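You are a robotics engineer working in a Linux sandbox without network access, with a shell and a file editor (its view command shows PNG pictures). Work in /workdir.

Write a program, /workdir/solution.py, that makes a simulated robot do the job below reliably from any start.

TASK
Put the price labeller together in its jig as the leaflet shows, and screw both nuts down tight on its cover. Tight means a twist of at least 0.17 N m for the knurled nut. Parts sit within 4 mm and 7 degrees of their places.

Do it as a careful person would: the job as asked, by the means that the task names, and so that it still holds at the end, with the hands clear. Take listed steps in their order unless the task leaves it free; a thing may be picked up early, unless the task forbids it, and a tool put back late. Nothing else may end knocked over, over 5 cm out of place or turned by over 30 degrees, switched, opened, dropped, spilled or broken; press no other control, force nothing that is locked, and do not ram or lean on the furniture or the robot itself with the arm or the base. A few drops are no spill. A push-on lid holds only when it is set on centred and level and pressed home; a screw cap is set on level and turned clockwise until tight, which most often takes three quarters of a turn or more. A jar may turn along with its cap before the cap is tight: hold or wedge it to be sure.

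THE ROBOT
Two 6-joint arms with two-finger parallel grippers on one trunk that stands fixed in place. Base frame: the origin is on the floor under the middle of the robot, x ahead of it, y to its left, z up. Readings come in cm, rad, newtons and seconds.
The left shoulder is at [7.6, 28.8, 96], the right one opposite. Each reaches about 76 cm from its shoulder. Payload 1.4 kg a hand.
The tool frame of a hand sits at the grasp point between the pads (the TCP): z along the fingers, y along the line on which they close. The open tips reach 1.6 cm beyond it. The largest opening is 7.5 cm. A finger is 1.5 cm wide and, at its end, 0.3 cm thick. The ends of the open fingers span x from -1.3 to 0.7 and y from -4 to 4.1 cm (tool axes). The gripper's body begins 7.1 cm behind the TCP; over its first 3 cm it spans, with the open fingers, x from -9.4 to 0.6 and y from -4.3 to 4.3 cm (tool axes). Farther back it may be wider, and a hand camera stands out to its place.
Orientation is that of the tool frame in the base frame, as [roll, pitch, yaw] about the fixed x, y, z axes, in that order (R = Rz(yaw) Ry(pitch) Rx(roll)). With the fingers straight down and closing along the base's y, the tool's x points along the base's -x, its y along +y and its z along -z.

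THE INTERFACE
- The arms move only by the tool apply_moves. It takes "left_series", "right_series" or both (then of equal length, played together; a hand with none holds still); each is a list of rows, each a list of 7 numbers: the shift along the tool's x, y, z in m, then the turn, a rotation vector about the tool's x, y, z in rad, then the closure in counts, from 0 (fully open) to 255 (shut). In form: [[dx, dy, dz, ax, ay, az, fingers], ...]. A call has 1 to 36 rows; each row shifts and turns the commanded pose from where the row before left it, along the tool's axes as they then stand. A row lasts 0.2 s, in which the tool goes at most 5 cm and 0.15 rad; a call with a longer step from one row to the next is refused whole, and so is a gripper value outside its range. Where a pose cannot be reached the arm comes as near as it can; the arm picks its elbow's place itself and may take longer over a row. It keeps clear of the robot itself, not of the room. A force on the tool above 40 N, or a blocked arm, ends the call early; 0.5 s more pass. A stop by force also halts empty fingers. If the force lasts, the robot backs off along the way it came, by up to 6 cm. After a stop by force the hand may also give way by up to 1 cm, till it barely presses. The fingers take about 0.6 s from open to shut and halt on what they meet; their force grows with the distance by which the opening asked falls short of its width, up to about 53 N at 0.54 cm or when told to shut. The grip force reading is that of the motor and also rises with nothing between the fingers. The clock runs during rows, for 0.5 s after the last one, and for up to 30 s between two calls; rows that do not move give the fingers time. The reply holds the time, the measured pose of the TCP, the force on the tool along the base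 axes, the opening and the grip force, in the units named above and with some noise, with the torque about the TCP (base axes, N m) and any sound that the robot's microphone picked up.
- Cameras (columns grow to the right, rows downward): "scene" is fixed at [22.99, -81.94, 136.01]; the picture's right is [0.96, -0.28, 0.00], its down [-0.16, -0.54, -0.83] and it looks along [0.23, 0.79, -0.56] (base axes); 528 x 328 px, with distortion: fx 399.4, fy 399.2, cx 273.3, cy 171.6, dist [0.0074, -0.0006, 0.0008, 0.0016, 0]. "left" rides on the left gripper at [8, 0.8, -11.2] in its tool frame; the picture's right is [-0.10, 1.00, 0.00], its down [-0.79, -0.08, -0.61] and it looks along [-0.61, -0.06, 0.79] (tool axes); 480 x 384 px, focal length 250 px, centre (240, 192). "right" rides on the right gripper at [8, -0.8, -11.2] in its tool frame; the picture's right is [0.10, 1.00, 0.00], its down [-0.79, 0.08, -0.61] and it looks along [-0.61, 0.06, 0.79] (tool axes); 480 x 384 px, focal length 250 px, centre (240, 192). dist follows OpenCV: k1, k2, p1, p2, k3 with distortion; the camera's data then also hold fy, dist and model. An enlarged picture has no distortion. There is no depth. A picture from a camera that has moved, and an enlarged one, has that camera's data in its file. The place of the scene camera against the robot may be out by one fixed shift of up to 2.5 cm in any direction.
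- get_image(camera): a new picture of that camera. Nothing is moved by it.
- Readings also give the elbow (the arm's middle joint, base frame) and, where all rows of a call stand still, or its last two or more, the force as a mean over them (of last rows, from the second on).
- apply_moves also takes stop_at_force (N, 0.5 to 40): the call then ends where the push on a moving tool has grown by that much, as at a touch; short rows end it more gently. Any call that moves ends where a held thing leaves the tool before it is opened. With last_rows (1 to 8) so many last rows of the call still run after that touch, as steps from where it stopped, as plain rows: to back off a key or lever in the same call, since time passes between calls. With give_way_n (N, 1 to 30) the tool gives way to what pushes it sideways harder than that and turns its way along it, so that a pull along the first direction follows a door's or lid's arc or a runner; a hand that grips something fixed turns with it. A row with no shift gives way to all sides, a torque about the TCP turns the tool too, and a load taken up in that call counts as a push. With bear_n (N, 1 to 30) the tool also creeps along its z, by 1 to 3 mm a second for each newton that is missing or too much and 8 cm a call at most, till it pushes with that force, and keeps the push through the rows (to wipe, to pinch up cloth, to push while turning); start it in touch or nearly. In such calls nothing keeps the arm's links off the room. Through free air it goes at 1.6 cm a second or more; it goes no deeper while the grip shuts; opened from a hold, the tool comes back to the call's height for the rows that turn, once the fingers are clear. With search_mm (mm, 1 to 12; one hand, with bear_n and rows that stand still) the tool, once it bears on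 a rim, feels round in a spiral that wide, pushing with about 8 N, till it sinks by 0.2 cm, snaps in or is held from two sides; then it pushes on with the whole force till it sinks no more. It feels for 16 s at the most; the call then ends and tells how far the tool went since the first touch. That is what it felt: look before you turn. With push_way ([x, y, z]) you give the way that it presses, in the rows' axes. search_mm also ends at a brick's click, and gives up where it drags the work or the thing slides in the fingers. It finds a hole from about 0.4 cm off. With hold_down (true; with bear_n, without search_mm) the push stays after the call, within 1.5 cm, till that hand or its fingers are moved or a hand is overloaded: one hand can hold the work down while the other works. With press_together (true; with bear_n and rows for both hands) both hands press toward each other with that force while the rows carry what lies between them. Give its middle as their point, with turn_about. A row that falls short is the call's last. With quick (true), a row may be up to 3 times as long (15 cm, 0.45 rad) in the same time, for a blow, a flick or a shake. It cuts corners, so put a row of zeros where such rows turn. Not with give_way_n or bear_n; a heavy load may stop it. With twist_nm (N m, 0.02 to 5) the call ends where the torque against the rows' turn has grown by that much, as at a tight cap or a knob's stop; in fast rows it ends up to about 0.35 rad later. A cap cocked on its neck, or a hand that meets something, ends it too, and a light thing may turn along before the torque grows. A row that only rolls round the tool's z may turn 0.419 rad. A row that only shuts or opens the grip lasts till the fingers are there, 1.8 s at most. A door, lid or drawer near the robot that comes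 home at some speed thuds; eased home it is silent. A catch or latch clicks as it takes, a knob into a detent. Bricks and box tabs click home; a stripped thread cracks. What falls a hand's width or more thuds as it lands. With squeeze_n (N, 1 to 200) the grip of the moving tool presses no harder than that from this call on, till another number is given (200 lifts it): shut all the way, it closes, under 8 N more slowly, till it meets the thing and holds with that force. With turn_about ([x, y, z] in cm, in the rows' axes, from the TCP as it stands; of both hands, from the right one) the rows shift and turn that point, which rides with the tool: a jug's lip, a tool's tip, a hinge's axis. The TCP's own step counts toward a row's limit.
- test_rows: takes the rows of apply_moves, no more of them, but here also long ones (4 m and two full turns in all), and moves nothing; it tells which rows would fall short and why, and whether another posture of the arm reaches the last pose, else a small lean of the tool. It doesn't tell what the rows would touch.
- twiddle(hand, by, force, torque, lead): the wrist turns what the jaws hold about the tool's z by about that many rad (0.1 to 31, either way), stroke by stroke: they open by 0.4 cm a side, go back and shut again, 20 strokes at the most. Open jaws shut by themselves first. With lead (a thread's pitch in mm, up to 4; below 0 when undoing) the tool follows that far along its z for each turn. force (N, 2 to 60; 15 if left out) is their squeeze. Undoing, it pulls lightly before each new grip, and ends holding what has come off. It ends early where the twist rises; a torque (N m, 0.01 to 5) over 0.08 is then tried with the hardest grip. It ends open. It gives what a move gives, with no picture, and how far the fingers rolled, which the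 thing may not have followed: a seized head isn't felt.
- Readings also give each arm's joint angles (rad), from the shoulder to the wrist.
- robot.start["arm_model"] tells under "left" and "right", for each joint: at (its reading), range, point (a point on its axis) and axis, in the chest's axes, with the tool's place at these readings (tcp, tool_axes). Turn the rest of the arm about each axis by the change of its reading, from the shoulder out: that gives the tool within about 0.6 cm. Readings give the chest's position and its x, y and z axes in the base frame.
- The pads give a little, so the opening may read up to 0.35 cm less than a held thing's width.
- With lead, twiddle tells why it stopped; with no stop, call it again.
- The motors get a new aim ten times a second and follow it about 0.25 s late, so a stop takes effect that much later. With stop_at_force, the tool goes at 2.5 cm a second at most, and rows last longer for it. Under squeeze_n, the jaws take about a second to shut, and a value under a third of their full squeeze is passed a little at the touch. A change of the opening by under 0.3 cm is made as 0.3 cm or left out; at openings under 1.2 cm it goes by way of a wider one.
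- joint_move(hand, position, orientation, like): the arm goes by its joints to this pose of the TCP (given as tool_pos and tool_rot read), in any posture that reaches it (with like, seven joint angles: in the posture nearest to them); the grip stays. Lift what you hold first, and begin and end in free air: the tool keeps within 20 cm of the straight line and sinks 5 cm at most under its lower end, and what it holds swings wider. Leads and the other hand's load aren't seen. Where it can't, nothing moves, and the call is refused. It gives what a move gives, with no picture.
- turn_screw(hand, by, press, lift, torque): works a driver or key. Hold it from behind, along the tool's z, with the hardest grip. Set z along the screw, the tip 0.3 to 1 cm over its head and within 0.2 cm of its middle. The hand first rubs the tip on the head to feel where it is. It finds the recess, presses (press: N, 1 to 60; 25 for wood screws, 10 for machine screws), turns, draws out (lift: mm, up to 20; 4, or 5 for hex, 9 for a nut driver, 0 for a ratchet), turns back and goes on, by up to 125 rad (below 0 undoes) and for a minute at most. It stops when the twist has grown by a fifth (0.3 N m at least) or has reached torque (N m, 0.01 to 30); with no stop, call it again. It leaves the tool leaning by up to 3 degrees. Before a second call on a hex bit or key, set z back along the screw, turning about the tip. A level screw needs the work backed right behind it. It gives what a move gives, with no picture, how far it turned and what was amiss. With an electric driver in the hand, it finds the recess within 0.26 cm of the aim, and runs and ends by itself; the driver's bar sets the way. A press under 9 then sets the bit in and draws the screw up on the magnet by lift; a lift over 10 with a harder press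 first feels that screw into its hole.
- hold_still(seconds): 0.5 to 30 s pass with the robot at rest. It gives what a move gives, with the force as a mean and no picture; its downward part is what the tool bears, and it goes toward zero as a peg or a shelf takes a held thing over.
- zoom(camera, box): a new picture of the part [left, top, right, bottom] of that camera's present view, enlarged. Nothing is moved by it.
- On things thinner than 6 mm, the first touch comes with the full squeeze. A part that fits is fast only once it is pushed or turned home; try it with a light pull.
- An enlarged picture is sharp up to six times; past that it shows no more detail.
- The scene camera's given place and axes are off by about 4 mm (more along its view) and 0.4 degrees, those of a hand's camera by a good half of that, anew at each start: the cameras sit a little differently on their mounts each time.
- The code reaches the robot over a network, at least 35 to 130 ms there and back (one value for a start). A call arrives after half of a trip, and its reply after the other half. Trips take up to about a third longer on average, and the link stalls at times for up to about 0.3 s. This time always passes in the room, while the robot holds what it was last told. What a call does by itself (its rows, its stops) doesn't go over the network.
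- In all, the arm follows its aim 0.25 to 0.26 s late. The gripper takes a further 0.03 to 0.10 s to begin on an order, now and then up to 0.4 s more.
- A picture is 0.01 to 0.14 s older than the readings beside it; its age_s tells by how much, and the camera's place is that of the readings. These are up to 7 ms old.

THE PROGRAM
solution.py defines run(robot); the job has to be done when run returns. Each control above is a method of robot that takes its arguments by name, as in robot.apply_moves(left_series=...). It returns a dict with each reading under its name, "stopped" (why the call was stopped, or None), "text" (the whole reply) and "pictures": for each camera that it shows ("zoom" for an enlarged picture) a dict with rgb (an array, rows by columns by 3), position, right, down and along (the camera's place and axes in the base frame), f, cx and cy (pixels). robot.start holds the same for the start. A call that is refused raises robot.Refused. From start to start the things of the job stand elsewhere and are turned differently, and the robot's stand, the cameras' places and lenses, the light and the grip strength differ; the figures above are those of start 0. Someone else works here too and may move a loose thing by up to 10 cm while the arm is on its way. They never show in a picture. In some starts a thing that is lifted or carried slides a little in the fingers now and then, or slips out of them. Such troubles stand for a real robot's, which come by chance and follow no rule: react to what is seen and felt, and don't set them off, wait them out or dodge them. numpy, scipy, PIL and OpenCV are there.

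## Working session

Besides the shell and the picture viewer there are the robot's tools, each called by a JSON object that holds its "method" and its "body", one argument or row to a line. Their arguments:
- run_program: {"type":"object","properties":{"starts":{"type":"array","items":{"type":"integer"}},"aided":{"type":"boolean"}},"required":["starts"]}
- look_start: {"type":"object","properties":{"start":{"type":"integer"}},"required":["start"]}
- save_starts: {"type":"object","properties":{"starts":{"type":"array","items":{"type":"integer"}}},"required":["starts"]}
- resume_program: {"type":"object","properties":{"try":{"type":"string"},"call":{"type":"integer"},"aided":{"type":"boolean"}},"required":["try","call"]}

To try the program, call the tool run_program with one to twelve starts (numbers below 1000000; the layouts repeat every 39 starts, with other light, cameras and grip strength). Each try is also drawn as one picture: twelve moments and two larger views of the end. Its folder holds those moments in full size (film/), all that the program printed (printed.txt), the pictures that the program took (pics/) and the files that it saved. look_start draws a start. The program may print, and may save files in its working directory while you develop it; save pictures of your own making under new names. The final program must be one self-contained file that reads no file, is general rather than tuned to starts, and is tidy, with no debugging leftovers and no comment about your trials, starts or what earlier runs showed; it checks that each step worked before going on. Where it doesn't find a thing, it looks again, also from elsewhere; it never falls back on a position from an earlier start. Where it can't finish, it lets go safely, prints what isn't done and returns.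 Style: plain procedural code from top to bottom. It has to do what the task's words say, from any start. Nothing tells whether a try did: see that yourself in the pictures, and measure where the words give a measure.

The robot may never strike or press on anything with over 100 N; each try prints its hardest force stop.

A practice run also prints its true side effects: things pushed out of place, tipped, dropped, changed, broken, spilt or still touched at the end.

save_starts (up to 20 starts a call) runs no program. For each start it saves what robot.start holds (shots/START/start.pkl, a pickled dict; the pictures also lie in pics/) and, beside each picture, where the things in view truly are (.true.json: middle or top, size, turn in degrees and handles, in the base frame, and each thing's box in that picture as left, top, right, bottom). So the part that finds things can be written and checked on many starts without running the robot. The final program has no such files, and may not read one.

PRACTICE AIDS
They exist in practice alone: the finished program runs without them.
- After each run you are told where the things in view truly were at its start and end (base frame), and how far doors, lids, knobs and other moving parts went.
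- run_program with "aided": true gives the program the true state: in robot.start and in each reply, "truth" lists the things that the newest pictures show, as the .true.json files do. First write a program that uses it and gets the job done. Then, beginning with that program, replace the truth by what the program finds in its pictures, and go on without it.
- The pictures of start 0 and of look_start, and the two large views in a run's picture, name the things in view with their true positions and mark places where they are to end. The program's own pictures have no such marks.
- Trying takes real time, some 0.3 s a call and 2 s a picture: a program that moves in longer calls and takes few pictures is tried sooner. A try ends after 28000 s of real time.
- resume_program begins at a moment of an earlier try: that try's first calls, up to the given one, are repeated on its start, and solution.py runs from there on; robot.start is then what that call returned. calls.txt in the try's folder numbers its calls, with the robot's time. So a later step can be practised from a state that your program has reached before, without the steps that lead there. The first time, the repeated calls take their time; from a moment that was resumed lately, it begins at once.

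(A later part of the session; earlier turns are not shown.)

```bash
cd /workdir; cat src/d_arm.py src/e_jig.py src/y_scene.py src/z_run.py
```

```text
# ---------------------------------------------------------------- the arms

SHOULDER, UPPER_ARM, FOREARM, WRIST_DROP = 2.0, 26.4, (24.5, 6.0), 7.4
WRIST_TO_TCP = np.array([4.4, 0.0, 16.63])
FINGERS_DOWN = np.diag([-1.0, 1.0, -1.0])
FRICTION = np.array([0.0025, 0.006, 0.006, 0.005, 0.004, 0.004])

# Errors of the readings: joint zeros (6), sag (4), place of the arm (3), its lean (2), camera on its mount (6).
USUAL_ERRORS = np.r_[np.zeros(6), 0.01, 0.004, 0.016, 0.008, np.zeros(11)]
ERROR_SPREAD = np.r_[[0.012] * 3, [0.06] * 3, [0.006] * 4, [1.2] * 3, [0.008] * 2, [0.2] * 3, [0.004] * 3]


def hand_turn(yaw, pitch):
    """Fingers closing level, seen from the camera's side toward the yaw, leaning away from it by the pitch."""
    return turn((0, 0, yaw)) @ turn((0, -pitch, 0)) @ FINGERS_DOWN


def chain(arm, angles):
    """Tool pose for the angles swing, shoulder, elbow, wrist, side and roll."""
    swing, shoulder, elbow, wrist, side, roll = angles
    fore = shoulder + elbow - np.pi / 2
    hand = fore + wrist - np.pi / 2
    out = (SHOULDER + UPPER_ARM * np.sin(shoulder) + FOREARM[0] * np.cos(fore) + FOREARM[1] * np.sin(fore)
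           - WRIST_DROP * np.sin(hand))
    high = (UPPER_ARM * np.cos(shoulder) - FOREARM[0] * np.sin(fore) + FOREARM[1] * np.cos(fore)
            - WRIST_DROP * np.cos(hand))
    rotation = turn((0, 0, swing)) @ turn((0, hand, 0)) @ turn((side, 0, 0)) @ turn((0, 0, roll)) @ FINGERS_DOWN
    return frame(arm["base"] + (out * np.cos(swing), out * np.sin(swing), high) + rotation @ WRIST_TO_TCP, rotation)


def unchain(arm, pose):
    """Angles for a tool pose; the elbow's is negative where the arm is too short."""
    x, y, z = pose[:3, 3] - pose[:3, :3] @ WRIST_TO_TCP - arm["base"]
    swing = np.arctan2(y, x)
    rest = turn((0, 0, -swing)) @ pose[:3, :3] @ FINGERS_DOWN
    hand, side, roll = np.arctan2(rest[0, 2], rest[2, 2]), -np.arcsin(rest[1, 2]), np.arctan2(rest[1, 0], rest[1, 1])
    out, high = np.hypot(x, y) - SHOULDER + WRIST_DROP * np.sin(hand), z + WRIST_DROP * np.cos(hand)
    fore = np.hypot(*FOREARM)
    cosine = (out ** 2 + high ** 2 - UPPER_ARM ** 2 - fore ** 2) / (2 * UPPER_ARM * fore)
    bend = np.arccos(np.clip(cosine, -1, 1))
    shoulder = np.arctan2(out, high) - np.arctan2(fore * np.sin(bend), UPPER_ARM + fore * np.cos(bend))
    elbow = bend + np.arctan2(FOREARM[1], FOREARM[0])
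    return np.array([swing, shoulder, elbow if cosine < 1 else -cosine, hand + np.pi - shoulder - elbow, side, roll])


def joint_errors(errors, angles):
    _, shoulder, elbow, wrist, side, _ = angles
    fore = np.sin(shoulder + elbow)
    sag = np.array([(np.sin(shoulder) + fore) / 2, fore, np.sin(shoulder + elbow + wrist), -np.sin(side)])
    return errors[:6] + np.r_[0, errors[6:10] * sag, 0]


def stand(arm, errors):
    return nudged(np.eye(4), np.r_[errors[10:15], 0], arm["base"])


def true_tool(arm, angles, errors):
    return stand(arm, errors) @ chain(arm, angles + joint_errors(errors, angles)) @ frame(arm["pads"])


def true_mount(arm, errors):
    return frame(errors[15:18] - arm["pads"], turn(errors[18:21])) @ arm["mount"]


def angles_for(arm, pose):
    """The readings at which the tool truly has this pose."""
    angles = unchain(arm, arm["unstand"] @ pose @ frame(-arm["pads"]))
    return angles - joint_errors(arm["errors"], angles)


def slack(arm, angles):
    """How far the nearest joint is from where the arm stops being usable."""
    return min(np.min(angles - arm["low"]), np.min(arm["high"] - angles))


def reachable(arm, pose, spare=0.0):
    camera = carry(pose, arm["mount"][:3, 3]) - arm["base"]
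    wrist = carry(pose, -WRIST_TO_TCP) - arm["base"]
    return (min(np.hypot(*camera[:2]) + 3, np.hypot(*wrist[:2])) > 14
            and slack(arm, angles_for(arm, pose)) > spare)


def tool(arm):
    return true_tool(arm, arm["angles"], arm["errors"])


def camera_pose(picture):
    return frame(picture["position"], squared_up(np.c_[picture["right"], picture["down"], picture["along"]]))


def read_pose(reply, name):
    return frame(reply[name + "_tool_pos"], Rotation.from_euler("xyz", reply[name + "_tool_rot"]).as_matrix())


def new_arm(robot, name, things):
    model = robot.start["arm_model"][name]
    limits = np.array(model["range"])
    picture = robot.start["pictures"][name]
    arm = {
        "robot": robot, "things": things, "name": name, "side": 1 if name == "left" else -1,
        "base": np.r_[model["point"][0][:2], model["point"][1][2]] + robot.start["chest position"],
        "low": np.array([-1.6, limits[1, 0], 0.45, limits[4, 0], -1.3, limits[6, 0] + 0.05]),
        "high": np.array([1.6, limits[1, 1], limits[3, 1] - 0.1, limits[4, 1] - 0.03, 1.3, limits[6, 1] - 0.05]),
        "mount": inverse(read_pose(robot.start, name)) @ camera_pose(picture),
        "focal": picture["f"], "centre": np.array([picture["cx"], picture["cy"]], float),
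        "errors": USUAL_ERRORS.copy(), "unstand": np.eye(4), "pads": np.zeros(3), "sightings": [],
        "sense": np.ones(6), "trail": np.zeros(6), "approaches": 0, "in_step": False, "parked": False,
        "closure": 0, "load": None, "held": None, "haven": None, "mishaps": [],
    }
    take_readings(arm, robot.start)
    arm["command"], arm["goal"] = arm["angles"].copy(), tool(arm)
    return arm


def take_readings(arm, reply):
    name = arm["name"]
    arm["angles"] = unchain(arm, read_pose(reply, name))
    arm["width"] = reply[name + "_width"]
    arm["force"] = np.array(reply[name + "_contact_force"], float)
    arm["torque"] = np.array(reply[name + "_wrist_torque"], float)


def calibrate(arm, jig, anchored):
    """Fit the errors of the readings to the camera poses that the case gave away. Gives the jig's pose."""
    def residuals(values):
        errors, place = USUAL_ERRORS + values[3:] * ERROR_SPREAD, jig @ flat(*values[:2], 0, values[2])
        mount = true_mount(arm, errors)
        misses = np.array([difference(true_tool(arm, angles, errors) @ mount, place @ camera)
                           for angles, camera in arm["sightings"]]) / np.repeat([0.07, 0.002], 3)
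        misses /= (1 + np.mean(misses ** 2, 1, keepdims=True) / 9) ** 0.25
        return np.r_[misses.ravel(), values[3:], values[:3] * (1e5 if anchored else 0.1)]

    values = least_squares(residuals, np.r_[0, 0, 0, (arm["errors"] - USUAL_ERRORS) / ERROR_SPREAD], max_nfev=15).x
    arm["errors"] = USUAL_ERRORS + values[3:] * ERROR_SPREAD
    arm["unstand"] = inverse(stand(arm, arm["errors"]))
    return jig if anchored else jig @ flat(*values[:2], 0, values[2])


def play(arm, path, rest=1, **options):
    """Command the joints through a path of angles, one row each. Tells why the call was stopped, if it was."""
    rows, pose = [], chain(arm, arm["command"])
    for angles in path:
        step = inverse(pose) @ chain(arm, angles)
        pose = pose @ step
        rows.append([*map(float, step[:3, 3] / 100), *map(float, turn_vector(step[:3, :3])), arm["closure"]])
    rows += [[0.0] * 6 + [arm["closure"]]] * rest
    for first in range(0, len(rows), 36):
        reply = arm["robot"].apply_moves(**{arm["name"] + "_series": rows[first:first + 36]}, **options)
        take_readings(arm, reply)
        if reply["stopped"]:
            arm.update(command=arm["angles"].copy(), goal=tool(arm), in_step=False)
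            return reply["stopped"]
    if len(path):
        arm["command"] = np.array(path[-1])
    return None


def resume_command(arm):
    """In free air, give the arm a command that is known, after a stop has changed it."""
    pose = chain(arm, arm["angles"])
    swing, shoulder, elbow, wrist, side, roll = arm["angles"]
    like = [-arm["side"] * swing, shoulder, 0, elbow, wrist, np.pi / 2 + arm["side"] * side, arm["side"] * roll]
    command = arm["angles"].copy()
    try:
        take_readings(arm, arm["robot"].joint_move(
            hand=arm["name"], position=pose[:3, 3].tolist(), like=[float(angle) for angle in like],
            orientation=Rotation.from_matrix(pose[:3, :3]).as_euler("xyz").tolist()))
    except arm["robot"].Refused:
        return
    arm["command"], arm["in_step"] = command, True


def paced(arm, corners, speed):
    """Rows along a path of angles, at up to this many cm a row, easing in and out."""
    poses = [chain(arm, angles) for angles in corners]
    steps = np.array([difference(after, before) for before, after in zip(poses, poses[1:])])
    cost = np.maximum(np.linalg.norm(steps[:, :3], axis=1) / speed,
                      np.linalg.norm(steps[:, 3:], axis=1) / min(0.13, 0.06 * speed))
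    done = np.r_[0, np.cumsum(cost + 1e-6)]
    if done[-1] < 1:
        return [corners[-1]]
    pace = np.r_[0.5, np.ones(int(np.ceil(done[-1])) - 1), 0.7, 0.3]
    marks = np.cumsum(pace) / pace.sum() * done[-1]
    return list(np.array([np.interp(marks, done, joint) for joint in np.transpose(corners)]).T)


def between(start, end, share):
    step = difference(end, start) * share
    return frame(start[:3, 3] + step[:3], turn(step[3:]) @ start[:3, :3])


def line(arm, start, goal):
    """Readings along the straight way between two poses."""
    count = 1 + int(np.linalg.norm(difference(goal, start) * np.repeat([1, 15], 3)))
    path = np.array([angles_for(arm, between(start, goal, share)) for share in np.arange(1, count + 1) / count])
    path[:, 2] = np.maximum(path[:, 2], 0.3)
    return path


def move(arm, goal, speed=1.5, via=(), **options):
    """Go straight on to the pose, with each joint commanded beyond it by as much as it trails."""
    corners, last, marks = [], angles_for(arm, arm["goal"]), [arm["goal"], *via, goal]
    for angles in np.vstack([line(arm, *leg) for leg in zip(marks, marks[1:])]):
        arm["sense"] = np.where(np.abs(angles - last) > 0.001, np.sign(angles - last), arm["sense"])
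        lead = arm["sense"] * FRICTION + arm["trail"]
        corners += [angles + lead] if corners else [last + lead, angles + lead]
        last = angles
    arm["goal"] = goal
    return play(arm, corners[:1] + paced(arm, corners, speed), **options)


def approach(arm, goal):
    """Come down on the pose so that every joint slides a known way, and learn how far each trails its command."""
    end, above = angles_for(arm, goal), shifted(goal, 0.6 * UP)
    back = angles_for(arm, above) - end
    arm["sense"] = np.where(np.abs(back) > 0.0005, -np.sign(back), arm["sense"])
    turning = end - arm["sense"] * (np.maximum(np.abs(back), 0.6 * FRICTION) + FRICTION) + arm["trail"]
    command = end + arm["sense"] * FRICTION + arm["trail"]
    path = paced(arm, [arm["command"], *(line(arm, arm["goal"], above)[:-1] + arm["trail"]), turning], 2.0)
    arm["goal"] = goal
    stopped = play(arm, path + [turning + share * (command - turning) for share in (0, 0.5, 0.85, 1)])
    if not stopped:
        arm["approaches"] += 1
        arm["trail"] = arm["trail"] + np.clip(end - arm["angles"], -0.03, 0.03) / min(arm["approaches"] + 0.15, 3)
    return stopped


def settle(arm, goal, within, tries):
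    """Come down on the pose until the readings agree with it."""
    for _ in range(tries):
        if approach(arm, goal):
            return False
        if np.linalg.norm(tool(arm)[:3, 3] - goal[:3, 3]) < within:
            return True
    return False


def room_for_hand(arm, pose):
    """The clearance of the hand and of what it holds."""
    things = others(arm["things"], arm["load"])
    gap = room(things, hand_shape(round(arm["width"], 1)), pose)
    return gap if arm["load"] is None else min(gap, room(things, arm["load"]["shape"], pose @ arm["held"]))


def arc(arm, start, end, inward, upward):
    """A path by the joints that sinks no lower than its ends, bent inward and upward by so much."""
    heights, path = (chain(arm, start)[2, 3], chain(arm, end)[2, 3]), []
    for share in np.linspace(0, 1, 25):
        angles, bend = start + share * (end - start), min(1.0, 4 * share, 4 - 4 * share)
        pose = chain(arm, angles)
        shift = (max(0.0, np.interp(share, (0, 1), heights) - pose[2, 3]) + bend * upward) * UP
        bent = unchain(arm, shifted(pose, shift - bend * inward * np.array([np.cos(angles[0]), np.sin(angles[0]), 0])))
        path.append(bent if slack(arm, bent) > 0 else angles)
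    return path


def swing(arm, goal):
    """Go to the pose by the joints, round what stands in the way."""
    if not arm["in_step"]:
        resume_command(arm)
    best = (-np.inf, None)
    for bend in ((0, 0), (2, 2), (6, 0), (6, 5), (-4, 2), (12, 3), (0, 8), (-6, 8), (12, 12)):
        path = arc(arm, arm["command"], angles_for(arm, goal), *bend)
        gaps = [room_for_hand(arm, true_tool(arm, angles, arm["errors"])) for angles in path]
        best = max(best, (min(gaps[1:-1]), path), key=lambda entry: entry[0])
        if best[0] >= min(0.8, gaps[0], gaps[-1]):
            break
    arm.update(goal=goal, trail=np.zeros(6), approaches=0)
    return play(arm, paced(arm, best[1], 4.0 if arm["load"] is None else 2.5))


def set_fingers(arm, opening, squeeze=200):
    arm["closure"] = int(np.clip(round(255 * (1 - opening / 7.5)), 0, 255))
    return play(arm, [], rest=3, squeeze_n=squeeze)


# ---------------------------------------------------------------- pictures

def eye_of(arm, pose=None):
    """The whole field of the hand's camera, now or at a tool pose."""
    pose = tool(arm) if pose is None else pose
    return {"pose": pose @ true_mount(arm, arm["errors"]), "f": arm["focal"], "centre": arm["centre"]}


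def look(arm, at=None, margin=8):
    """A picture from the hand's camera, enlarged to the given points if there are any."""
    view, size = eye_of(arm), 2 * arm["centre"]
    if at is None:
        picture = arm["robot"].get_image(camera=arm["name"])["pictures"][arm["name"]]
    else:
        pixels = np.clip(project(view, at), 0, size)
        part = size * np.clip(np.max((np.ptp(pixels, axis=0) + 2 * margin) / size), 1 / 6, 1)
        corner = np.clip((pixels.min(0) + pixels.max(0) - part) / 2, 0, size - part)
        box = [int(round(value)) for value in (*corner, *(corner + part))]
        picture = arm["robot"].zoom(camera=arm["name"], box=box)["pictures"]["zoom"]
    rgb = np.ascontiguousarray(picture["rgb"])
    view.update(rgb=rgb, smooth=cv2.GaussianBlur(rgb.astype(np.float32), (0, 0), 0.7), f=picture["f"],
                centre=np.array([picture["cx"], picture["cy"]], float),
                blockers=placed(hand_shape(round(arm["width"], 1))["solids"][:-1], tool(arm)))
    v, u = np.mgrid[4:rgb.shape[0]:8, 4:rgb.shape[1]:8]
    rays = np.c_[(np.c_[u.ravel(), v.ravel()] - view["centre"]) / view["f"], np.ones(u.size)]
    covered = hidden(carry(view["pose"], 25 * rays), view["pose"][:3, 3], view["blockers"], grow=0.25)
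    view["free"] = cv2.resize((~covered).reshape(u.shape).astype(np.float32), rgb.shape[1::-1])
    return view


# ---------------------------------------------------------------- finding the jig, and learning the arms' errors from it

def top_view(view, corner, size, height, per_cm):
    """The picture as seen from above on a level plane (rows along x), and which of it the camera sees."""
    x, y = np.meshgrid(*(start + (np.arange(int(span * per_cm)) + 0.5) / per_cm for start, span in zip(corner, size)),
                       indexing="ij")
    points = np.dstack([x, y, 0 * x + height])
    pixels = project(view, points)
    return sample(view["smooth"], pixels), in_picture(view, pixels, 1) & (sample(view["free"], pixels) > 0.99)


def is_orange(rgb):
    red, green, blue = np.moveaxis(rgb, -1, 0)
    return (red > 50) & (green < 0.68 * red) & (blue < 0.5 * red)


def filled(corners, pose, half, per_cm):
    """A square mask, half cm each way, of an outline at a pose."""
    mask = np.zeros((2 * int(half * per_cm) + 1,) * 2, np.float32)
    points = (corners @ pose[:2, :2].T + pose[:2, 3]) * per_cm + int(half * per_cm)
    return cv2.fillPoly(mask, [np.rint(points[:, ::-1] * 16).astype(np.int32)], 1, shift=4)


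def guess_jig(view):
    """Where the picture shows the case's orange outline on a dark plate."""
    corner, per_cm = np.array([10.0, -55.0]), 2
    rgb, seen = top_view(view, corner, (90, 110), TABLE + 2, per_cm)
    orange = (is_orange(rgb) & seen).astype(np.float32)
    dark = ((rgb.max(2) < 0.7 * np.median(rgb.max(2)[seen])) & seen).astype(np.float32) * (1 - orange)
    best = (0, None)
    for yaw in np.radians(np.arange(-180, 180, 8)):
        case = filled(OUTLINE, flat(0, 0, 0, yaw), 16, per_cm)
        plate = filled(rectangle(-7, 7, -14, 14), flat(0, 0, 0, yaw), 16, per_cm) - case
        match = (cv2.filter2D(orange, -1, case / case.sum()) * cv2.filter2D(dark, -1, plate / plate.sum()))
        at = np.unravel_index(match.argmax(), match.shape)
        best = max(best, (match[at], flat(*(corner + (np.array(at) + 0.5) / per_cm), TABLE, yaw)), key=lambda b: b[0])
    return best[1] if best[0] > 0.15 else None


def pose_facing(arm, target, yaw, pitch, distance, ahead=0.28):
    """The tool pose that has the target at this distance from the camera, in the free part of the picture."""
    rotation = hand_turn(yaw, pitch)
    seen = arm["mount"][:3, 3] * (1, 0, 1) + distance * np.array([-np.sin(ahead), 0, np.cos(ahead)])
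    return frame(target - rotation @ seen, rotation)


def bearing(arm, point):
    return np.arctan2(point[1] - arm["base"][1], point[0] - arm["base"][0])


def viewpoint(arm, target, distance, aside=0.0, pitch=0.0):
    """The reachable pose that comes nearest to facing the target in this way."""
    options = [(abs(more) + 0.6 * abs(less * aside) + abs(np.log(farther)), more, less, farther)
               for more in np.arange(0, 0.95, 0.07) for less in (0, 0.25, 0.5, 0.75, 1) for farther in (1, 1.15, 1.35, 0.87)]
    for _, more, less, farther in sorted(options):
        pose = pose_facing(arm, target, bearing(arm, target) + aside * (1 - less), pitch + more, distance * farther)
        if pose[2, 3] > TABLE + 8 and reachable(arm, pose, 0.08) and room_for_hand(arm, pose) > 0.9:
            return pose
    return None


def case_corners(jig):
    return carry(jig, [(x, y, z) for x, y in OUTLINE for z in (1, 5)])


def sight_case(arm, jig, doubt, shape=CASE):
    """Where the case is by this arm's reckoning, from a new picture. Doubt is the camera's error in rad."""
    view = look(arm, case_corners(jig), 8 + 250 * doubt)
    eye = view["pose"][:3, 3]
    distance = np.linalg.norm(eye - jig[:3, 3])
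    for share in (1, 0.4, 2):
        spread = share * doubt * np.repeat([12, 1], 3)
        pose, score, _ = fit_shape(shape, jig, [view], spread, 1.5 * share * doubt * distance, eye)
        pose, score, count = fit_shape(shape, pose, [view], np.repeat([0.4, 0.02], 3), 0.4)
        if score > 0.62 and count > 200:
            arm["sightings"].append((arm["angles"].copy(), inverse(pose) @ view["pose"]))
            return pose
    return None


def park(arm):
    swing(arm, frame(arm["base"] + (19, 13 * arm["side"], 4), hand_turn(0.5 * arm["side"], 0.1)))
    arm["parked"] = True


def find_jig(arm):
    """Look over the table until the case shows."""
    for x, y, aside in ((48, 0, 0.5), (48, -12, 0.0), (48, 12, 0.7), (58, 0, 0.3), (38, 0, 0.3)):
        pose = viewpoint(arm, np.array([x, y * -arm["side"], TABLE]), 40, aside * arm["side"])
        if pose is None or swing(arm, pose):
            continue
        view = look(arm)
        guess = guess_jig(view)
        if guess is not None:
            pose = fit_shape(CASE, guess, [view], [1.5, 1.5, 1.5, 0.06, 0.06, 0.06], 2.0)[0]
            pose = sight_case(arm, pose, 0.02)
            if pose is not None:
                return flat(*pose[:2, 3], TABLE, heading(pose))
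    return None


def learn_errors(arm, jig, anchored):
    """Look at the case from all round. Gives the jig's pose, or None if too few of the looks fitted."""
    jig = calibrate(arm, jig, anchored)
    middle = carry(jig, (0, 0, 2))
    for distance, aside, pitch in ((32, 0.4, 0.1), (30, -0.3, 0), (27, -1.2, 0), (25, -1.7, -0.1), (36, -0.8, 0.5),
                                   (34, 0, 0.8), (34, 0.7, 0.55), (25, 1.5, 0), (24, 0.6, -0.1), (26, 0.1, 0.45)):
        pose = viewpoint(arm, middle, distance, aside * arm["side"], pitch)
        if pose is not None and not swing(arm, pose):
            if sight_case(arm, jig, 0.05 / len(arm["sightings"]) ** 0.8) is not None:
                jig = calibrate(arm, jig, anchored)
    return jig if len(arm["sightings"]) > 5 else None


def sight_fingers(arm):
    """Set the tool's frame on the fingertips as the camera sees them."""
    shape = fingertips_shape(arm["width"])
    view = dict(look(arm, carry(tool(arm), shape["points"])), blockers=[])
    pose, score, _ = fit_shape(shape, tool(arm), [view], [0.12, 0.12, 0.12, 1e-4, 1e-4, 1e-4], 0.3)
    if score > 0.6:
        arm["pads"] += (inverse(tool(arm)) @ pose)[:3, 3]

# ---------------------------------------------------------------- the job

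SEATS = (("print head", flat(*POCKET, FLOOR - 0.02)), ("ink roller", flat(*ROLLER_PIN, FLOOR)),
         ("feed wheel", flat(*WHEEL_PIN, FLOOR)), ("lever", flat(*LEVER_PIN, FLOOR)), ("spring", flat(*CRADLE, 2.65)),
         ("label roll", flat(*HUB, FLOOR)), ("cover", flat(0, 0, RIM)), ("nut", flat(*STUDS[0], THREAD_START)),
         ("nut", flat(*STUDS[1], THREAD_START)))


def new_scene(robot):
    things = [new_thing("shelf", box_shape(0, 17, -46, 46, 83, 89.3), np.eye(4), 0.3)]
    parts = [{"kind": kind, "shape": SHAPES[kind], "berth": 0.0, "seat": seat, "found": False, "handled": False,
              "done": False, "stops": 0, "blanks": []} for kind, seat in SEATS]
    return {"things": things, "arms": [new_arm(robot, name, things) for name in HANDS], "parts": parts, "guesses": []}


def furnish(scene, jig):
    """Enter the case, and keep the hands off the leaflet behind it and the goods on both sides of the table."""
    scene.update(jig=jig, case=new_thing("case", CASE, jig), leaflet=new_thing("leaflet", LEAFLET, jig @ flat(15, 0, 0), 0.6))
    scene["things"][1:] = [scene["case"], scene["leaflet"], new_thing("goods", box_shape(8, 40, 50, 80, 0, 21), jig, 0.5),
                           new_thing("goods", box_shape(6, 40, -80, -45, 0, 9), jig, 0.5)]


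def get_bearings(scene):
    """Find the jig, and learn from it how each arm's readings err."""
    for arm in scene["arms"]:
        park(arm)
    for arm in scene["arms"]:
        own = find_jig(take_turn(scene, arm))
        if own is None:
            return False
        anchored = "jig" in scene
        furnish(scene, scene.get("jig", own))
        jig = learn_errors(arm, scene["jig"], anchored)
        if jig is None:
            return False
        furnish(scene, jig)
        park(arm)
        sight_fingers(arm)
    return True


def share_studs(scene):
    """Give each nut the stud on its own side."""
    first, second = scene["parts"][-2:]
    if first["found"] and second["found"] and first["pose"][1, 3] < second["pose"][1, 3]:
        first["seat"], second["seat"] = second["seat"], first["seat"]


def do_job(scene):
    """Go through the leaflet's steps. Gives what is not done."""
    parts = scene["parts"]
    inside, cover, nuts = parts[:6], parts[6], parts[7:]
    if not get_bearings(scene):
        return "the case was not found in its jig, so nothing is put together"
    find_furniture(scene)
    survey(scene)
    for part in inside:
        if not assemble(scene, part):
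            return f"the {part['kind']} is not in its place, and the later steps are not done"
    for part in inside[:-1]:
        if not check(scene, part):
            return f"the {part['kind']} has left its place, and the cover and nuts are not put on"
    if not assemble(scene, cover):
        return "the cover is not on, and the nuts are not put on"
    share_studs(scene)
    loose = [nut for nut in nuts if not tighten(scene, nut)]
    if loose:
        return f"{len(loose)} of the two nuts could not be screwed down tight"
    if not (examine(scene, cover, cover["pose"]) and is_seated(scene, cover)):
        return "both nuts are tight, but the cover is not seen to sit right"
    return None


def clear_hands(scene):
    """Put down what a hand still holds, and take both hands away."""
    for arm in scene["arms"]:
        part = arm["load"]
        if part is not None:
            on_stud = part["kind"] == "nut" and height_over(arm, scene["jig"] @ part["seat"]) < 0.4
            if holding(arm) and not on_stud:
                set_down(arm, arm["haven"])
            let_go(scene, arm, 0.6)
        elif arm["closure"] == 255 and arm["width"] > 0.5:
            set_fingers(arm, min(7.5, arm["width"] + 0.7))
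        rise(arm)
        park(arm)


def run(robot):
    scene = new_scene(robot)
    try:
        undone = do_job(scene)
    except robot.Refused as refusal:
        left = ", ".join(part["kind"] for part in scene["parts"] if not part["done"] or part["kind"] == "nut")
        undone = f"a call was refused ({refusal}); still open: {left}"
    clear_hands(scene)
    print("The labeller is put together and both nuts are tight." if undone is None else f"Not done: {undone}.")
```

```bash
cd /workdir; cat src/f_find.py
```

```text
# ---------------------------------------------------------------- recognising the parts

def ramp(value, low, high):
    return np.clip((value - low) / (high - low), 0, 1)


def coils(view, point):
    """How much each pixel looks like the close turns of the spring, if these are as far away as the point."""
    per_cm = view["f"] / np.linalg.norm(point - view["pose"][:3, 3])
    light = np.log(view["smooth"].mean(2) + 25)
    brush = cv2.getStructuringElement(cv2.MORPH_ELLIPSE, (2 * int(0.19 * per_cm) + 3,) * 2)
    stripes = cv2.morphologyEx(light, cv2.MORPH_CLOSE, brush) - cv2.morphologyEx(light, cv2.MORPH_OPEN, brush)
    stripes = cv2.morphologyEx(cv2.morphologyEx(stripes, cv2.MORPH_OPEN, brush), cv2.MORPH_CLOSE, brush)
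    return cv2.GaussianBlur(ramp(stripes, 0.08, 0.3), (0, 0), 0.03 * per_cm)


def colours(view, point):
    """How much each pixel looks like each colour, against the picture's own greys."""
    if "colours" not in view:
        red, green, blue = np.moveaxis(np.log(view["smooth"] + 4), 2, 0)
        warm, cool, light = red - green, blue - green, np.log(view["smooth"].mean(2) + 4)
        free = view["free"] >= min(0.99, view["free"].max())
        greys = (np.abs(warm) < 0.35) & (np.abs(cool) < 0.35) & free
        light = light - np.log(np.median(view["smooth"].max(2)[free]) + 4)
        if greys.sum() > 500:
            warm, cool = warm - np.median(warm[greys]), cool - np.median(cool[greys])
        neutral = ramp(np.maximum(np.abs(warm), np.abs(cool)), 0.35, 0.22)
        coil = coils(view, point)
        view["colours"] = {
            "blue": ramp(cool - warm, 0.35, 0.6) * ramp(warm, -0.05, -0.2),
            "purple": ramp(cool, 0.25, 0.45) * ramp(warm, 0.05, 0.2),
            "yellow": ramp(cool, -0.4, -0.6) * ramp(warm, 0.55, 0.42),
            "orange": ramp(warm, 0.3, 0.45) * ramp(cool, -0.2, -0.4),
            "brown": ramp(warm - cool, 0.1, 0.3), "pale": neutral * ramp(light, -0.15, 0.1),
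            "dark": neutral * ramp(light, -0.3, -0.6), "grey": neutral * ramp(light, 0.05, -0.25),
            "coil": coil * neutral, "plain": 1 - coil}
    return view["colours"]


def plan_layers(view, middle, half, per_cm):
    """Edges (by direction) and colours as seen from above, at a few heights over the table."""
    layers = []
    for height in TABLE + 0.4 + 0.8 * np.arange(4):
        steps = (np.arange(2 * int(half * per_cm) + 1) - int(half * per_cm)) / per_cm
        x, y = np.meshgrid(middle[0] + steps, middle[1] + steps, indexing="ij")
        pixels = project(view, np.dstack([x, y, 0 * x + height]))
        soft = cv2.GaussianBlur(view["smooth"], (0, 0), 0.3 * view["f"] / per_cm / (view["pose"][2, 3] - TABLE))
        seen = (in_picture(view, pixels, 3) & (sample(view["free"], pixels) > 0.99)).astype(np.float32)
        rgb = sample(soft, pixels)
        down, across = np.gradient(rgb, axis=(0, 1))
        change = np.array([np.linalg.norm(np.cos(angle) * down + np.sin(angle) * across, axis=2)
                           for angle in np.arange(8) * np.pi / 8], np.float32)
        change = np.maximum(change - 0.7 * np.roll(change, 4, axis=0), 0)
        edges = ndimage.grey_dilation(change / (change + 0.035 * rgb.max(2) + 1.5), size=(1, 2, 2)) * 0.6 \
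            + 0.4 * change / (change + 0.035 * rgb.max(2) + 1.5)
        maps = {**dict(enumerate(edges)), **{name: sample(image, pixels) for name, image in colours(view, middle).items()}}
        layers.append({"height": height, "maps": {key: (image - 0.2) * seen + 0.2 for key, image in maps.items()}})
    return layers


def gathered(layers, eye, middle, points, keys, per_cm, reach):
    """The mean of the named maps at the points, for every shift of up to so many pixels."""
    total, size = 0.0, len(layers[0]["maps"][0])
    for point, key in zip(points, keys):
        layer = layers[int(np.clip(round((point[2] - layers[0]["height"]) / 0.8), 0, len(layers) - 1))]
        on_layer = point + (point - eye) * (layer["height"] - point[2]) / (point[2] - eye[2])
        row, column = np.clip(np.rint((on_layer - middle)[:2] * per_cm).astype(int) + size // 2 - reach,
                              0, size - 2 * reach - 1)
        total = total + layer["maps"][key][row:row + 2 * reach + 1, column:column + 2 * reach + 1]
    return total / len(points)


def match(layers, view, shape, poses, middle, half, per_cm):
    """For each pose, the level shift that fits the picture best: (score, shifted pose), the best first."""
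    eye, reach, found = view["pose"][:3, 3], int(half * per_cm), []
    for pose in poses:
        score = np.ones((2 * reach + 1,) * 2, np.float32)
        for name, points in shape["paint"].items():
            score *= gathered(layers, eye, middle, carry(pose, points), [name] * len(points), per_cm, reach) ** 0.7
        if score.max() < 0.4:
            continue
        if "rod" not in shape:
            own_eye = carry(inverse(pose), eye)
            points, tangents = outline(shape, own_eye)
            some = np.flatnonzero(~hidden(points, own_eye, shape["solids"]))
            some = some[np.linspace(0, len(some) - 1, min(len(some), 60)).astype(int)]
            points = carry(pose, points[some])
            normals = np.cross(points - eye, tangents[some] @ pose[:3, :3].T)
            keys = np.rint(np.arctan2(normals[:, 1], normals[:, 0]) * 8 / np.pi).astype(int) % 8
            score *= gathered(layers, eye, middle, points, keys, per_cm, reach) / 0.7
        row, column = np.unravel_index(score.argmax(), score.shape)
        found.append((score.max(), shifted(pose, np.array([row - reach, column - reach, 0]) / per_cm)))
    return sorted(found, key=lambda entry: -entry[0])


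def middle_of(kind, pose):
    points = SHAPES[kind]["points"]
    return carry(pose, (points.min(0) + points.max(0)) / 2)


def size_of(kind):
    return np.linalg.norm(np.ptp(SHAPES[kind]["points"], axis=0)[:2]) / 2


def resting_poses(kind, middle):
    """The ways in which the part may lie on this point."""
    ways = {"print head": [((0, 0, 0), 24)] + [(way, 12) for way in ((1.57, 0, 0), (-1.57, 0, 0), (0, 1.57, 0),
                                                                     (0, -1.57, 0), (0, 2.93, 0))],
            "lever": [((0, angle, 0), 72) for angle in (0, np.pi, 1.57, -1.57)],
            "cover": [((0, 0, 0), 120)], "spring": [((0, 0, 0), 24), ((0.3, 0, 0), 24)],
            "nut": [((0, 0, 0), 1), ((0.7, 0, 0), 8), ((1.57, 0, 0), 12)]}
    poses = []
    for way, count in ways.get(kind, [((0, 0, 0), 1), ((1.57, 0, 0), 12)]):
        for yaw in np.arange(count) * 2 * np.pi / count:
            pose = flat(0, 0, 0, yaw) @ frame(rotation=turn(way))
            lowest = carry(pose, SHAPES[kind]["points"])[:, 2].min()
            poses.append(shifted(pose, np.r_[(middle - middle_of(kind, pose))[:2], middle[2] - lowest]))
    return poses


def guesses(view, kinds, middle, half, per_cm=5):
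    """Rough poses of parts of these kinds within so far of the point: (score, kind, pose)."""
    layers = plan_layers(view, middle, half + max(map(size_of, kinds)) + 2, per_cm)
    return [(score, kind, pose) for kind in kinds
            for score, pose in match(layers, view, SHAPES[kind], resting_poses(kind, middle), middle, half, per_cm)]


def fit_part(kind, pose, views, spread, reach, blockers=(), axes=np.eye(3), pivot=None):
    """The part's pose in the views, and how well its edges bear it out."""
    shape, middle = SHAPES[kind], middle_of(kind, pose)
    if "rod" in shape:
        views = [dict(view, smooth=np.dstack([colours(view, middle)["coil"] * 150] * 3)) for view in views]
    pose, score, count = fit_shape(shape, pose, views, spread, reach, middle if pivot is None else pivot, blockers, axes)
    return pose, score * (count > 12)


def coloured(kind, pose, views, blockers):
    """How well the colours in the views bear out the part at this pose."""
    score = 1.0
    for name, points in SHAPES[kind]["paint"].items():
        points, shares = carry(pose, points), []
        for view in views:
            pixels = project(view, points)
            shown = in_picture(view, pixels) & ~hidden(points, view["pose"][:3, 3], view["blockers"] + list(blockers), 0.1)
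            shares += list(sample(colours(view, middle_of(kind, pose))[name], pixels[None])[0][shown])
        score *= min(1.0, 2 * np.mean(shares)) if shares else 1.0
    return score


def wire_edges(eye):
    """The contour of the spring's wire that the eye sees, with weights: the end turns count more, and one more turn
    at either end counts against."""
    radius, wire, eye = 0.52, 0.08, eye - 0.6 * UP
    angle = np.linspace(-15 * np.pi, 15 * np.pi, 255)
    rise = COIL_PITCH / (2 * np.pi)
    middles = np.c_[radius * np.cos(angle), rise * angle, -radius * np.sin(angle)]
    tangents = unit(np.c_[-radius * np.sin(angle), rise + 0 * angle, -radius * np.cos(angle)])
    sides = np.cross(tangents, unit(eye - middles))
    points = np.vstack([middles + wire * unit(sides), middles - wire * unit(sides)])
    weights = np.tile(np.array([1, 2.5, 0, -2.5])[np.searchsorted((11, 13, 13.2), np.abs(angle) / np.pi)], 2)
    steps = np.arange(-2.4, 2.4, 0.04)
    x, y, z = np.moveaxis(points[:, None] + unit(eye - points)[:, None] * steps[:, None], 2, 0)
    off, out = wrapped(y - rise * np.arctan2(-z, x), COIL_PITCH), np.hypot(x, z) - radius
    within = np.abs(y - off) < 6.5 * COIL_PITCH
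    covered = np.where(weights < 0, (within & (out < wire + 0.05)).any(1),
                       (within & (np.hypot(out, off) < 0.85 * wire) & (steps > 0.1)).any(1))
    keep = ~covered & np.tile(np.linalg.norm(sides, axis=1) > 0.5, 2)
    return points[keep] + 0.6 * UP, np.tile(tangents, (2, 1))[keep], weights[keep]


def edge_maps(view, per_cm):
    """How strong the picture's edges are, across each of twelve directions."""
    soft = cv2.GaussianBlur(view["smooth"], (0, 0), max(0.3, 0.018 * per_cm))
    down, across = np.gradient(soft, axis=(0, 1))
    change = np.array([np.linalg.norm(np.cos(angle) * across + np.sin(angle) * down, axis=2)
                       for angle in np.arange(12) * np.pi / 12], np.float32) * max(2, 0.06 * per_cm)
    return np.maximum(change - 0.5 * np.roll(change, 6, axis=0), 0) / (change + 0.24 * soft.max(2) + 8)


def wire_terms(view, pose, pivot, blockers):
    """Pixels, directions and weights of the wire's contour, and how steps of the pose move the pixels."""
    eye = view["pose"][:3, 3]
    points, tangents, weights = wire_edges(carry(inverse(pose), eye))
    weights = weights * ~hidden(carry(pose, points), eye, view["blockers"] + list(blockers), 0.05)
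    pixels, normals, _ = edge_terms(view, pose, points, tangents, pivot)
    moves = np.dstack([project(view, carry(nudged(pose, 0.01 * step, pivot), points)) - pixels for step in np.eye(6)])
    return (pixels, np.rint(np.arctan2(normals[:, 1], normals[:, 0]) * 12 / np.pi).astype(int) % 12,
            weights / max(60, weights[weights > 0].sum()), moves / 0.01)


def wire_scores(maps, terms, steps):
    pixels, directions, weights, moves = terms
    at = (pixels[..., None] + moves @ steps.T).astype(int)
    return weights @ maps[directions[:, None], at[:, 1].clip(0, maps.shape[1] - 1), at[:, 0].clip(0, maps.shape[2] - 1)]


def fit_coils(pose, view, spread, blockers, axes, pivot):
    """Lay the spring's wire on the picture by a random search, for each way in which it may be rolled."""
    maps = edge_maps(view, view["f"] / np.linalg.norm(pivot - view["pose"][:3, 3]))
    random, scale, starts, found = np.random.default_rng(0), (np.kron(np.eye(2), axes) * spread).T, [], []
    for roll in np.arange(16) * np.pi / 8:
        rolled = pose @ spun("spring", (0, roll, 0))
        steps = random.standard_normal((6000, 6)) * random.choice((0.6, 1, 1.5, 2.5), (6000, 1))
        scores = wire_scores(maps, wire_terms(view, rolled, pivot, blockers), steps @ scale)
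        starts += [(scores[k], rolled, steps[k]) for k in np.argsort(-scores)[:3]]
    for _, rolled, first in sorted(starts, key=lambda start: -start[0])[:24]:
        start = nudged(rolled, first @ scale, pivot)
        terms = wire_terms(view, start, pivot, blockers)
        mean, variance = np.zeros(6), np.diag(np.minimum(1, np.repeat([0.06, 0.03], 3) / spread) ** 2)
        for _ in range(6):
            steps = random.multivariate_normal(mean, variance, 250)
            scores = wire_scores(maps, terms, steps @ scale) - 0.008 * np.log1p((steps + first) ** 2).sum(1)
            best = steps[np.argsort(-scores)[:20]]
            mean, variance = best.mean(0), 1.3 * np.cov(best.T) + 0.03 * variance
        found.append((np.sort(scores)[-10:].mean(), nudged(start, mean @ scale, pivot)))
    score, best = max(found, key=lambda entry: entry[0])
    slant = np.cross(pose[:3, 1], best[:3, 1])
    middle = middle_of("spring", pose)
    return nudged(pose, np.r_[middle_of("spring", best) - middle, slant], middle), min(1.0, 1.7 * score)


def sight_weights(view, point, along=0.1):
    """A view tells far better where a point is across its line of sight than along it."""
    sight = unit(point - view["pose"][:3, 3])
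    return np.eye(3) - (1 - along) * np.outer(sight, sight)


def refine_spring(pose, views, blockers):
    """Fit the wire in each view, and meet the lines of sight to both ends. Gives score and pose."""
    middle = middle_of("spring", pose)
    fits = [fit_coils(pose, view, np.array([0.1, 0.15, 0.15, 0.08, 0.001, 0.04]), blockers,
                      upright("spring", pose)[:3, :3], middle) for view in views]
    weights = [sight_weights(view, middle, 0.05) for view in views]
    ends = [np.linalg.solve(sum(weights), sum(weight @ carry(fit[0], (0, y, 0.6)) for weight, fit in zip(weights, fits)))
            for y in (-2, 2)]
    step = np.r_[(ends[0] + ends[1]) / 2 - middle, np.cross(pose[:3, 1], unit(ends[1] - ends[0]))]
    return np.mean([fit[1] for fit in fits]), upright("spring", nudged(pose, step, middle))


def unlike(kind, pose, other):
    """Distance and angle between two poses of a part, but for what its symmetry hides."""
    distance = np.linalg.norm(middle_of(kind, pose) - middle_of(kind, other))
    if kind in ROUND or kind == "spring":
        axis = 1 if kind == "spring" else 2
        return distance, np.arccos(min(1.0, abs(pose[:3, axis] @ other[:3, axis])))
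    return distance, np.linalg.norm(difference(pose, other)[3:])


def spun(kind, vector):
    """A turn of a part about its middle, in its own frame."""
    return nudged(np.eye(4), np.r_[0, 0, 0, vector], middle_of(kind, np.eye(4)))


def upright(kind, pose):
    """Of the poses that a part's symmetry makes alike, the most upright one. A nut's two faces only look alike."""
    if kind == "spring":
        return pose @ spun(kind, (0, np.arctan2(pose[2, 0], pose[2, 2]), 0))
    if kind in ROUND:
        pose = pose @ spun(kind, (np.pi * (pose[2, 2] < 0 and kind != "nut"), 0, 0))
        return pose @ spun(kind, (0, 0, np.arctan2(pose[2, 1], pose[2, 0])))
    return pose


def identify(kind, rough, views, blockers):
    """The best pose of the part near a rough one in views from two sides. Gives score and pose."""
    foot = np.r_[middle_of(kind, rough)[:2], carry(rough, SHAPES[kind]["points"])[:, 2].min()]
    found = [entry for view in views for entry in guesses(view, [kind], foot, 2.5, 8 if size_of(kind) < 5 else 4)]
    starts = [rough]
    for _, _, pose in sorted(found, key=lambda entry: -entry[0]):
        if len(starts) < 6 and all(np.any(np.array(unlike(kind, pose, other)) > (0.5, 0.28)) for other in starts):
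            starts.append(pose)
    tilt = min(0.15, 0.7 / size_of(kind))
    best = max([refine(kind, pose, views, tilt, blockers) for pose in starts], key=lambda entry: entry[0])
    if kind == "lever":
        along = unit(np.array([0.1, 1, 0]))
        alike = [best[1] @ spun(kind, np.pi * ends * UP) @ spun(kind, roll * along) for ends in (0, 1) for roll in (0, np.pi)]
        best = max([best] + [refine(kind, pose, views, tilt, blockers) for pose in alike], key=lambda entry: entry[0])
    if kind == "nut" and best[1][:3, 2] @ rough[:3, 2] < 0:
        best = best[0], upright(kind, best[1] @ spun(kind, (np.pi, 0, 0)))
    return best


def refine(kind, pose, views, tilt, blockers):
    """Fit a rough pose to views whose places disagree a little, and meet the lines of sight. Gives score and pose."""
    pose, score = fit_part(kind, pose, views, [0.3, 0.3, 0.4, tilt, tilt, tilt], 0.7, blockers)
    for reach in (0.45, 0.2):
        middle, weights, pulls, agreed = middle_of(kind, pose), np.zeros((3, 3)), np.zeros(3), []
        for view in views:
            weight = sight_weights(view, middle)
            single = fit_part(kind, pose, [view], [0.08, 0.2, 0.2, tilt / 8, tilt / 8, tilt / 8], reach, blockers,
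                              np.linalg.eigh(weight)[1])[0]
            shift = middle_of(kind, single) - middle
            weights, pulls = weights + weight, pulls + weight @ shift
            agreed.append(dict(view, pose=shifted(view["pose"], -shift)))
        pose = fit_part(kind, pose, agreed, [0.05, 0.05, 0.05, tilt, tilt, tilt], reach, blockers)[0]
        pose = shifted(pose, np.linalg.solve(weights, pulls))
    if kind == "spring":
        return refine_spring(pose, views, blockers)
    score = np.mean([fit_part(kind, pose, [view], np.repeat([0.2, tilt / 4], 3), 0.4, blockers)[1] for view in views])
    pose = upright(kind, pose)
    return score * coloured(kind, pose, views, blockers) * (1 - 0.04 * lean(pose)), pose


def rested(things, kind, pose):
    """The pose made level and set on the table or board, where it nearly is."""
    axis = np.argmax(np.abs(pose[2, :3]))
    skew = np.cross(pose[:3, axis] * np.sign(pose[2, axis]), UP)
    if np.linalg.norm(skew) < min(0.09, 0.25 / size_of(kind)):
        pose = nudged(pose, np.r_[0, 0, 0, skew], middle_of(kind, pose))
    drop = min(point[2] - support(things, point) for point in carry(pose, SHAPES[kind]["points"]))
    return shifted(pose, -drop * UP) if abs(drop) < 0.6 else pose


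# ---------------------------------------------------------------- looking over the table

WINDOWS = ((6, 0), (3, 19), (20, 22), (20, 38), (3, 38), (-15, 38), (-15, 19), (-15, 0))


def around(point, half):
    return point + np.array([(x, y, z) for x in (-half, half) for y in (-half, half) for z in (-1, 1)])


def take_turn(scene, arm):
    """Get the other arm out of this one's way."""
    for other in scene["arms"]:
        if other is not arm and not other["parked"] and other["load"] is None:
            park(other)
    arm["parked"] = False
    return arm


def arm_near(scene, point):
    """The arm on the point's side of the jig, with its fingers shut so that they hide little."""
    arm = take_turn(scene, scene["arms"][int(point[1] < 0.5 * scene["jig"][1, 3])])
    if arm["closure"] < 255:
        set_fingers(arm, 0)
    return arm


def look_from(arm, target, distance, aside, pitch, half=None):
    """A picture of the surroundings of the target, or None if the arm finds no place for it."""
    pose = viewpoint(arm, target, distance, aside, pitch)
    if pose is None or swing(arm, pose):
        return None
    return look(arm, None if half is None else around(target, half))


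def find_furniture(scene):
    """Add the leaflet's stand and the two boards to the things."""
    jig = scene["jig"]
    for aside in (0, 0.4, -0.4):
        view = look_from(arm_near(scene, carry(jig, (14, -20, 0))), carry(jig, (14, 0, 1)), 42, aside, -0.15)
        fits = [fit_shape(LEAFLET, jig @ flat(18, y, 0, yaw), [view], [1.5, 2, 0.1, 0.003, 0.003, 0.07], 3)
                for y in (-4, 0, 4) for yaw in (-0.17, 0, 0.17) if view is not None]
        pose, score, _ = max(fits, key=lambda fit: fit[1], default=(None, 0, 0))
        if score > 0.75:
            put(scene["leaflet"], pose)
            break
    for shape, side in zip(BOARDS[::-1], (-1, 1)):
        middle = carry(jig, (-3, 30 * side, 0))
        for aside in (0, 0.4, -0.4):
            view = look_from(arm_near(scene, middle), middle, 42, aside, -0.15, 22)
            if view is not None:
                poses = [flat(*middle, yaw) for yaw in np.radians(np.arange(-16, 17, 2))]
                pose = match(plan_layers(view, middle, 28, 2), view, shape, poses, middle, 9, 2)[0][1]
                pose, score, _ = fit_shape(shape, pose, [view], [0.5, 0.5, 0.1, 0.004, 0.004, 0.03], 0.8)
                if score > 0.5:
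                    scene["things"].append(new_thing("board", shape, flat(*pose[:2, 3], TABLE, heading(pose))))
                    break


def windows(scene):
    """Middles of patches that cover the table around the jig."""
    middles = [carry(scene["jig"], (x, y * side - 0.1 * side, 0.4)) for side in (1, -1) for x, y in WINDOWS]
    return [np.r_[max(middle[0], 30), middle[1:]] for middle in middles]


def scan(scene, middle, kinds, aside=0.0):
    """Note what looks like a part of these kinds in the patch around this point."""
    arm = arm_near(scene, middle)
    pose = viewpoint(arm, middle, 33, aside, -0.15)
    if pose is None or swing(arm, pose):
        return
    screens = [solid for thing in scene["things"] if thing["berth"] for solid in thing["solids"]]
    for large in (False, True):
        wanted = [kind for kind in kinds if (size_of(kind) > 5) == large]
        if wanted:
            view = look(arm, around(middle, 22 if large else 11))
            scene["guesses"] += [
                guess for guess in guesses(view, wanted, middle, 12, 4 if large else 5)
                if guess[0] > 0.5 and not hidden(middle_of(*guess[1:])[None], view["pose"][:3, 3], screens, 0.3)[0]]


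def on_jig(scene, point, margin=0.0):
    return np.all(np.abs(carry(inverse(scene["jig"]), point)[:2]) - margin < (7.2, 14.2))


def taken(scene, part, pose):
    """Whether another part or the jig explains what was seen at this pose."""
    middle = middle_of(part["kind"], pose)
    solids = [solid for other in others(scene["parts"], part) if other["found"] for solid in other["solids"]]
    if on_jig(scene, middle) and not part["handled"]:
        return True
    if on_jig(scene, middle) and part["kind"] == "lever":
        return np.mean(clearances(carry(pose, part["shape"]["points"]), scene["case"]["solids"]) < -0.3) > 0.1
    return clearance(middle[None], solids) < 0.1


def blockers_of(scene, part):
    """What may hide some of this part."""
    return [solid for thing in others(scene["things"], part) if thing["kind"] in (*SHAPES, "case", "hand")
            for solid in thing["solids"]]


def sight_jig(scene, arm, more=()):
    """Where the case is by this arm's reckoning in its present posture."""
    shape, parts = CASE, [part for part in scene["parts"] if part["found"]]
    for cover in [part for part in parts if part["kind"] == "cover" and part["done"]]:
        shape, parts = joined(CASE, cover["shape"], inverse(scene["jig"]) @ cover["pose"]), others(parts, cover)
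    blockers = [solid for part in parts for solid in part["solids"]] + list(more)
    view = look(arm, case_corners(scene["jig"]))
    pose, score, count = fit_shape(shape, scene["jig"], [view], np.repeat([0.15, 0.004], 3), 0.5, tool(arm)[:3, 3], blockers)
    return pose if score > 0.5 and count > 60 else scene["jig"]


def examine(scene, part, pose):
    """Look closely from two sides for the part near this pose. Tells whether it is there, and notes how it lies."""
    kind = part["kind"]
    middle, size = middle_of(kind, pose), size_of(kind)
    arm, views = arm_near(scene, middle), []
    for aside, pitch in ((0.7, 0), (-0.7, 0.35)):
        view = look_from(arm, middle, 21 if size < 8 else 32, aside, pitch, size + 1.5)
        if view is not None and on_jig(scene, middle):
            view["pose"] = scene["jig"] @ inverse(sight_jig(scene, arm)) @ view["pose"]
        views += [] if view is None else [view]
    score, pose = identify(kind, pose, views, blockers_of(scene, part)) if views else (0, None)
    mishaps = sum(np.linalg.norm(at[:3, 3] - middle) < size + 2 for arm in scene["arms"] for at in arm["mishaps"])
    if score < np.clip(0.4 + 0.1 * mishaps, 0.6, 0.8) or taken(scene, part, pose):
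        part["blanks"].append(middle)
        return False
    note(scene, part, pose if on_jig(scene, middle) else rested(scene["things"], kind, pose))
    return True


def note(scene, part, pose):
    """Enter where the part is, or that this is not known."""
    scene["things"][:] = others(scene["things"], part) + ([] if pose is None else [put(part, pose)])
    part["found"] = pose is not None


def promise(scene, part, score, pose):
    """A guess's score, less where looks were in vain, and at the jig, whose edges look like the lever's."""
    middle = middle_of(part["kind"], pose)
    blanks = sum(np.linalg.norm(middle - blank) < 3 for blank in part["blanks"])
    return score - 0.15 * blanks - 0.25 * (part["kind"] == "lever" and on_jig(scene, middle, 2.5))


def confirm(scene, part, least):
    """Examine the guesses for this part that promise at least so much, the best first, until one is borne out."""
    kind = part["kind"]
    for _ in range(4):
        likely = [(promise(scene, part, score, pose), pose) for score, other, pose in scene["guesses"] if other == kind]
        likely = [guess for guess in likely if guess[0] > least and not taken(scene, part, guess[1])]
        if not likely:
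            break
        pose = max(likely, key=lambda guess: guess[0])[1]
        scene["guesses"] = [guess for guess in scene["guesses"] if guess[1] != kind or unlike(kind, pose, guess[2])[0] > 2]
        if examine(scene, part, pose):
            return True
    return False


def search(scene, part, near):
    """Find a part that is not where it was, beginning around this point."""
    note(scene, part, None)
    scene["guesses"], part["blanks"] = [], []
    near, middles = np.r_[near[:2], TABLE + 0.4], windows(scene)
    if part["handled"]:
        middles += [carry(scene["jig"], (0, y, z)) for y in (-5, 5) for z in (FLOOR + 0.3, RIM + 0.9)]
    for aside in (0.0, 0.6, -0.6):
        for middle in [near] + sorted(middles, key=lambda middle: np.linalg.norm(middle - near)):
            scan(scene, middle, [part["kind"]], aside)
            if confirm(scene, part, 0.75):
                return True
        if confirm(scene, part, 0.5):
            return True
    return False


def survey(scene):
    """Find the parts, those with telling colours first."""
    for middle in windows(scene):
        scan(scene, middle, list(SHAPES))
    for part in sorted(scene["parts"], key=lambda part: part["kind"] in ("print head", "lever", "spring")):
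        confirm(scene, part, 0.5)
```

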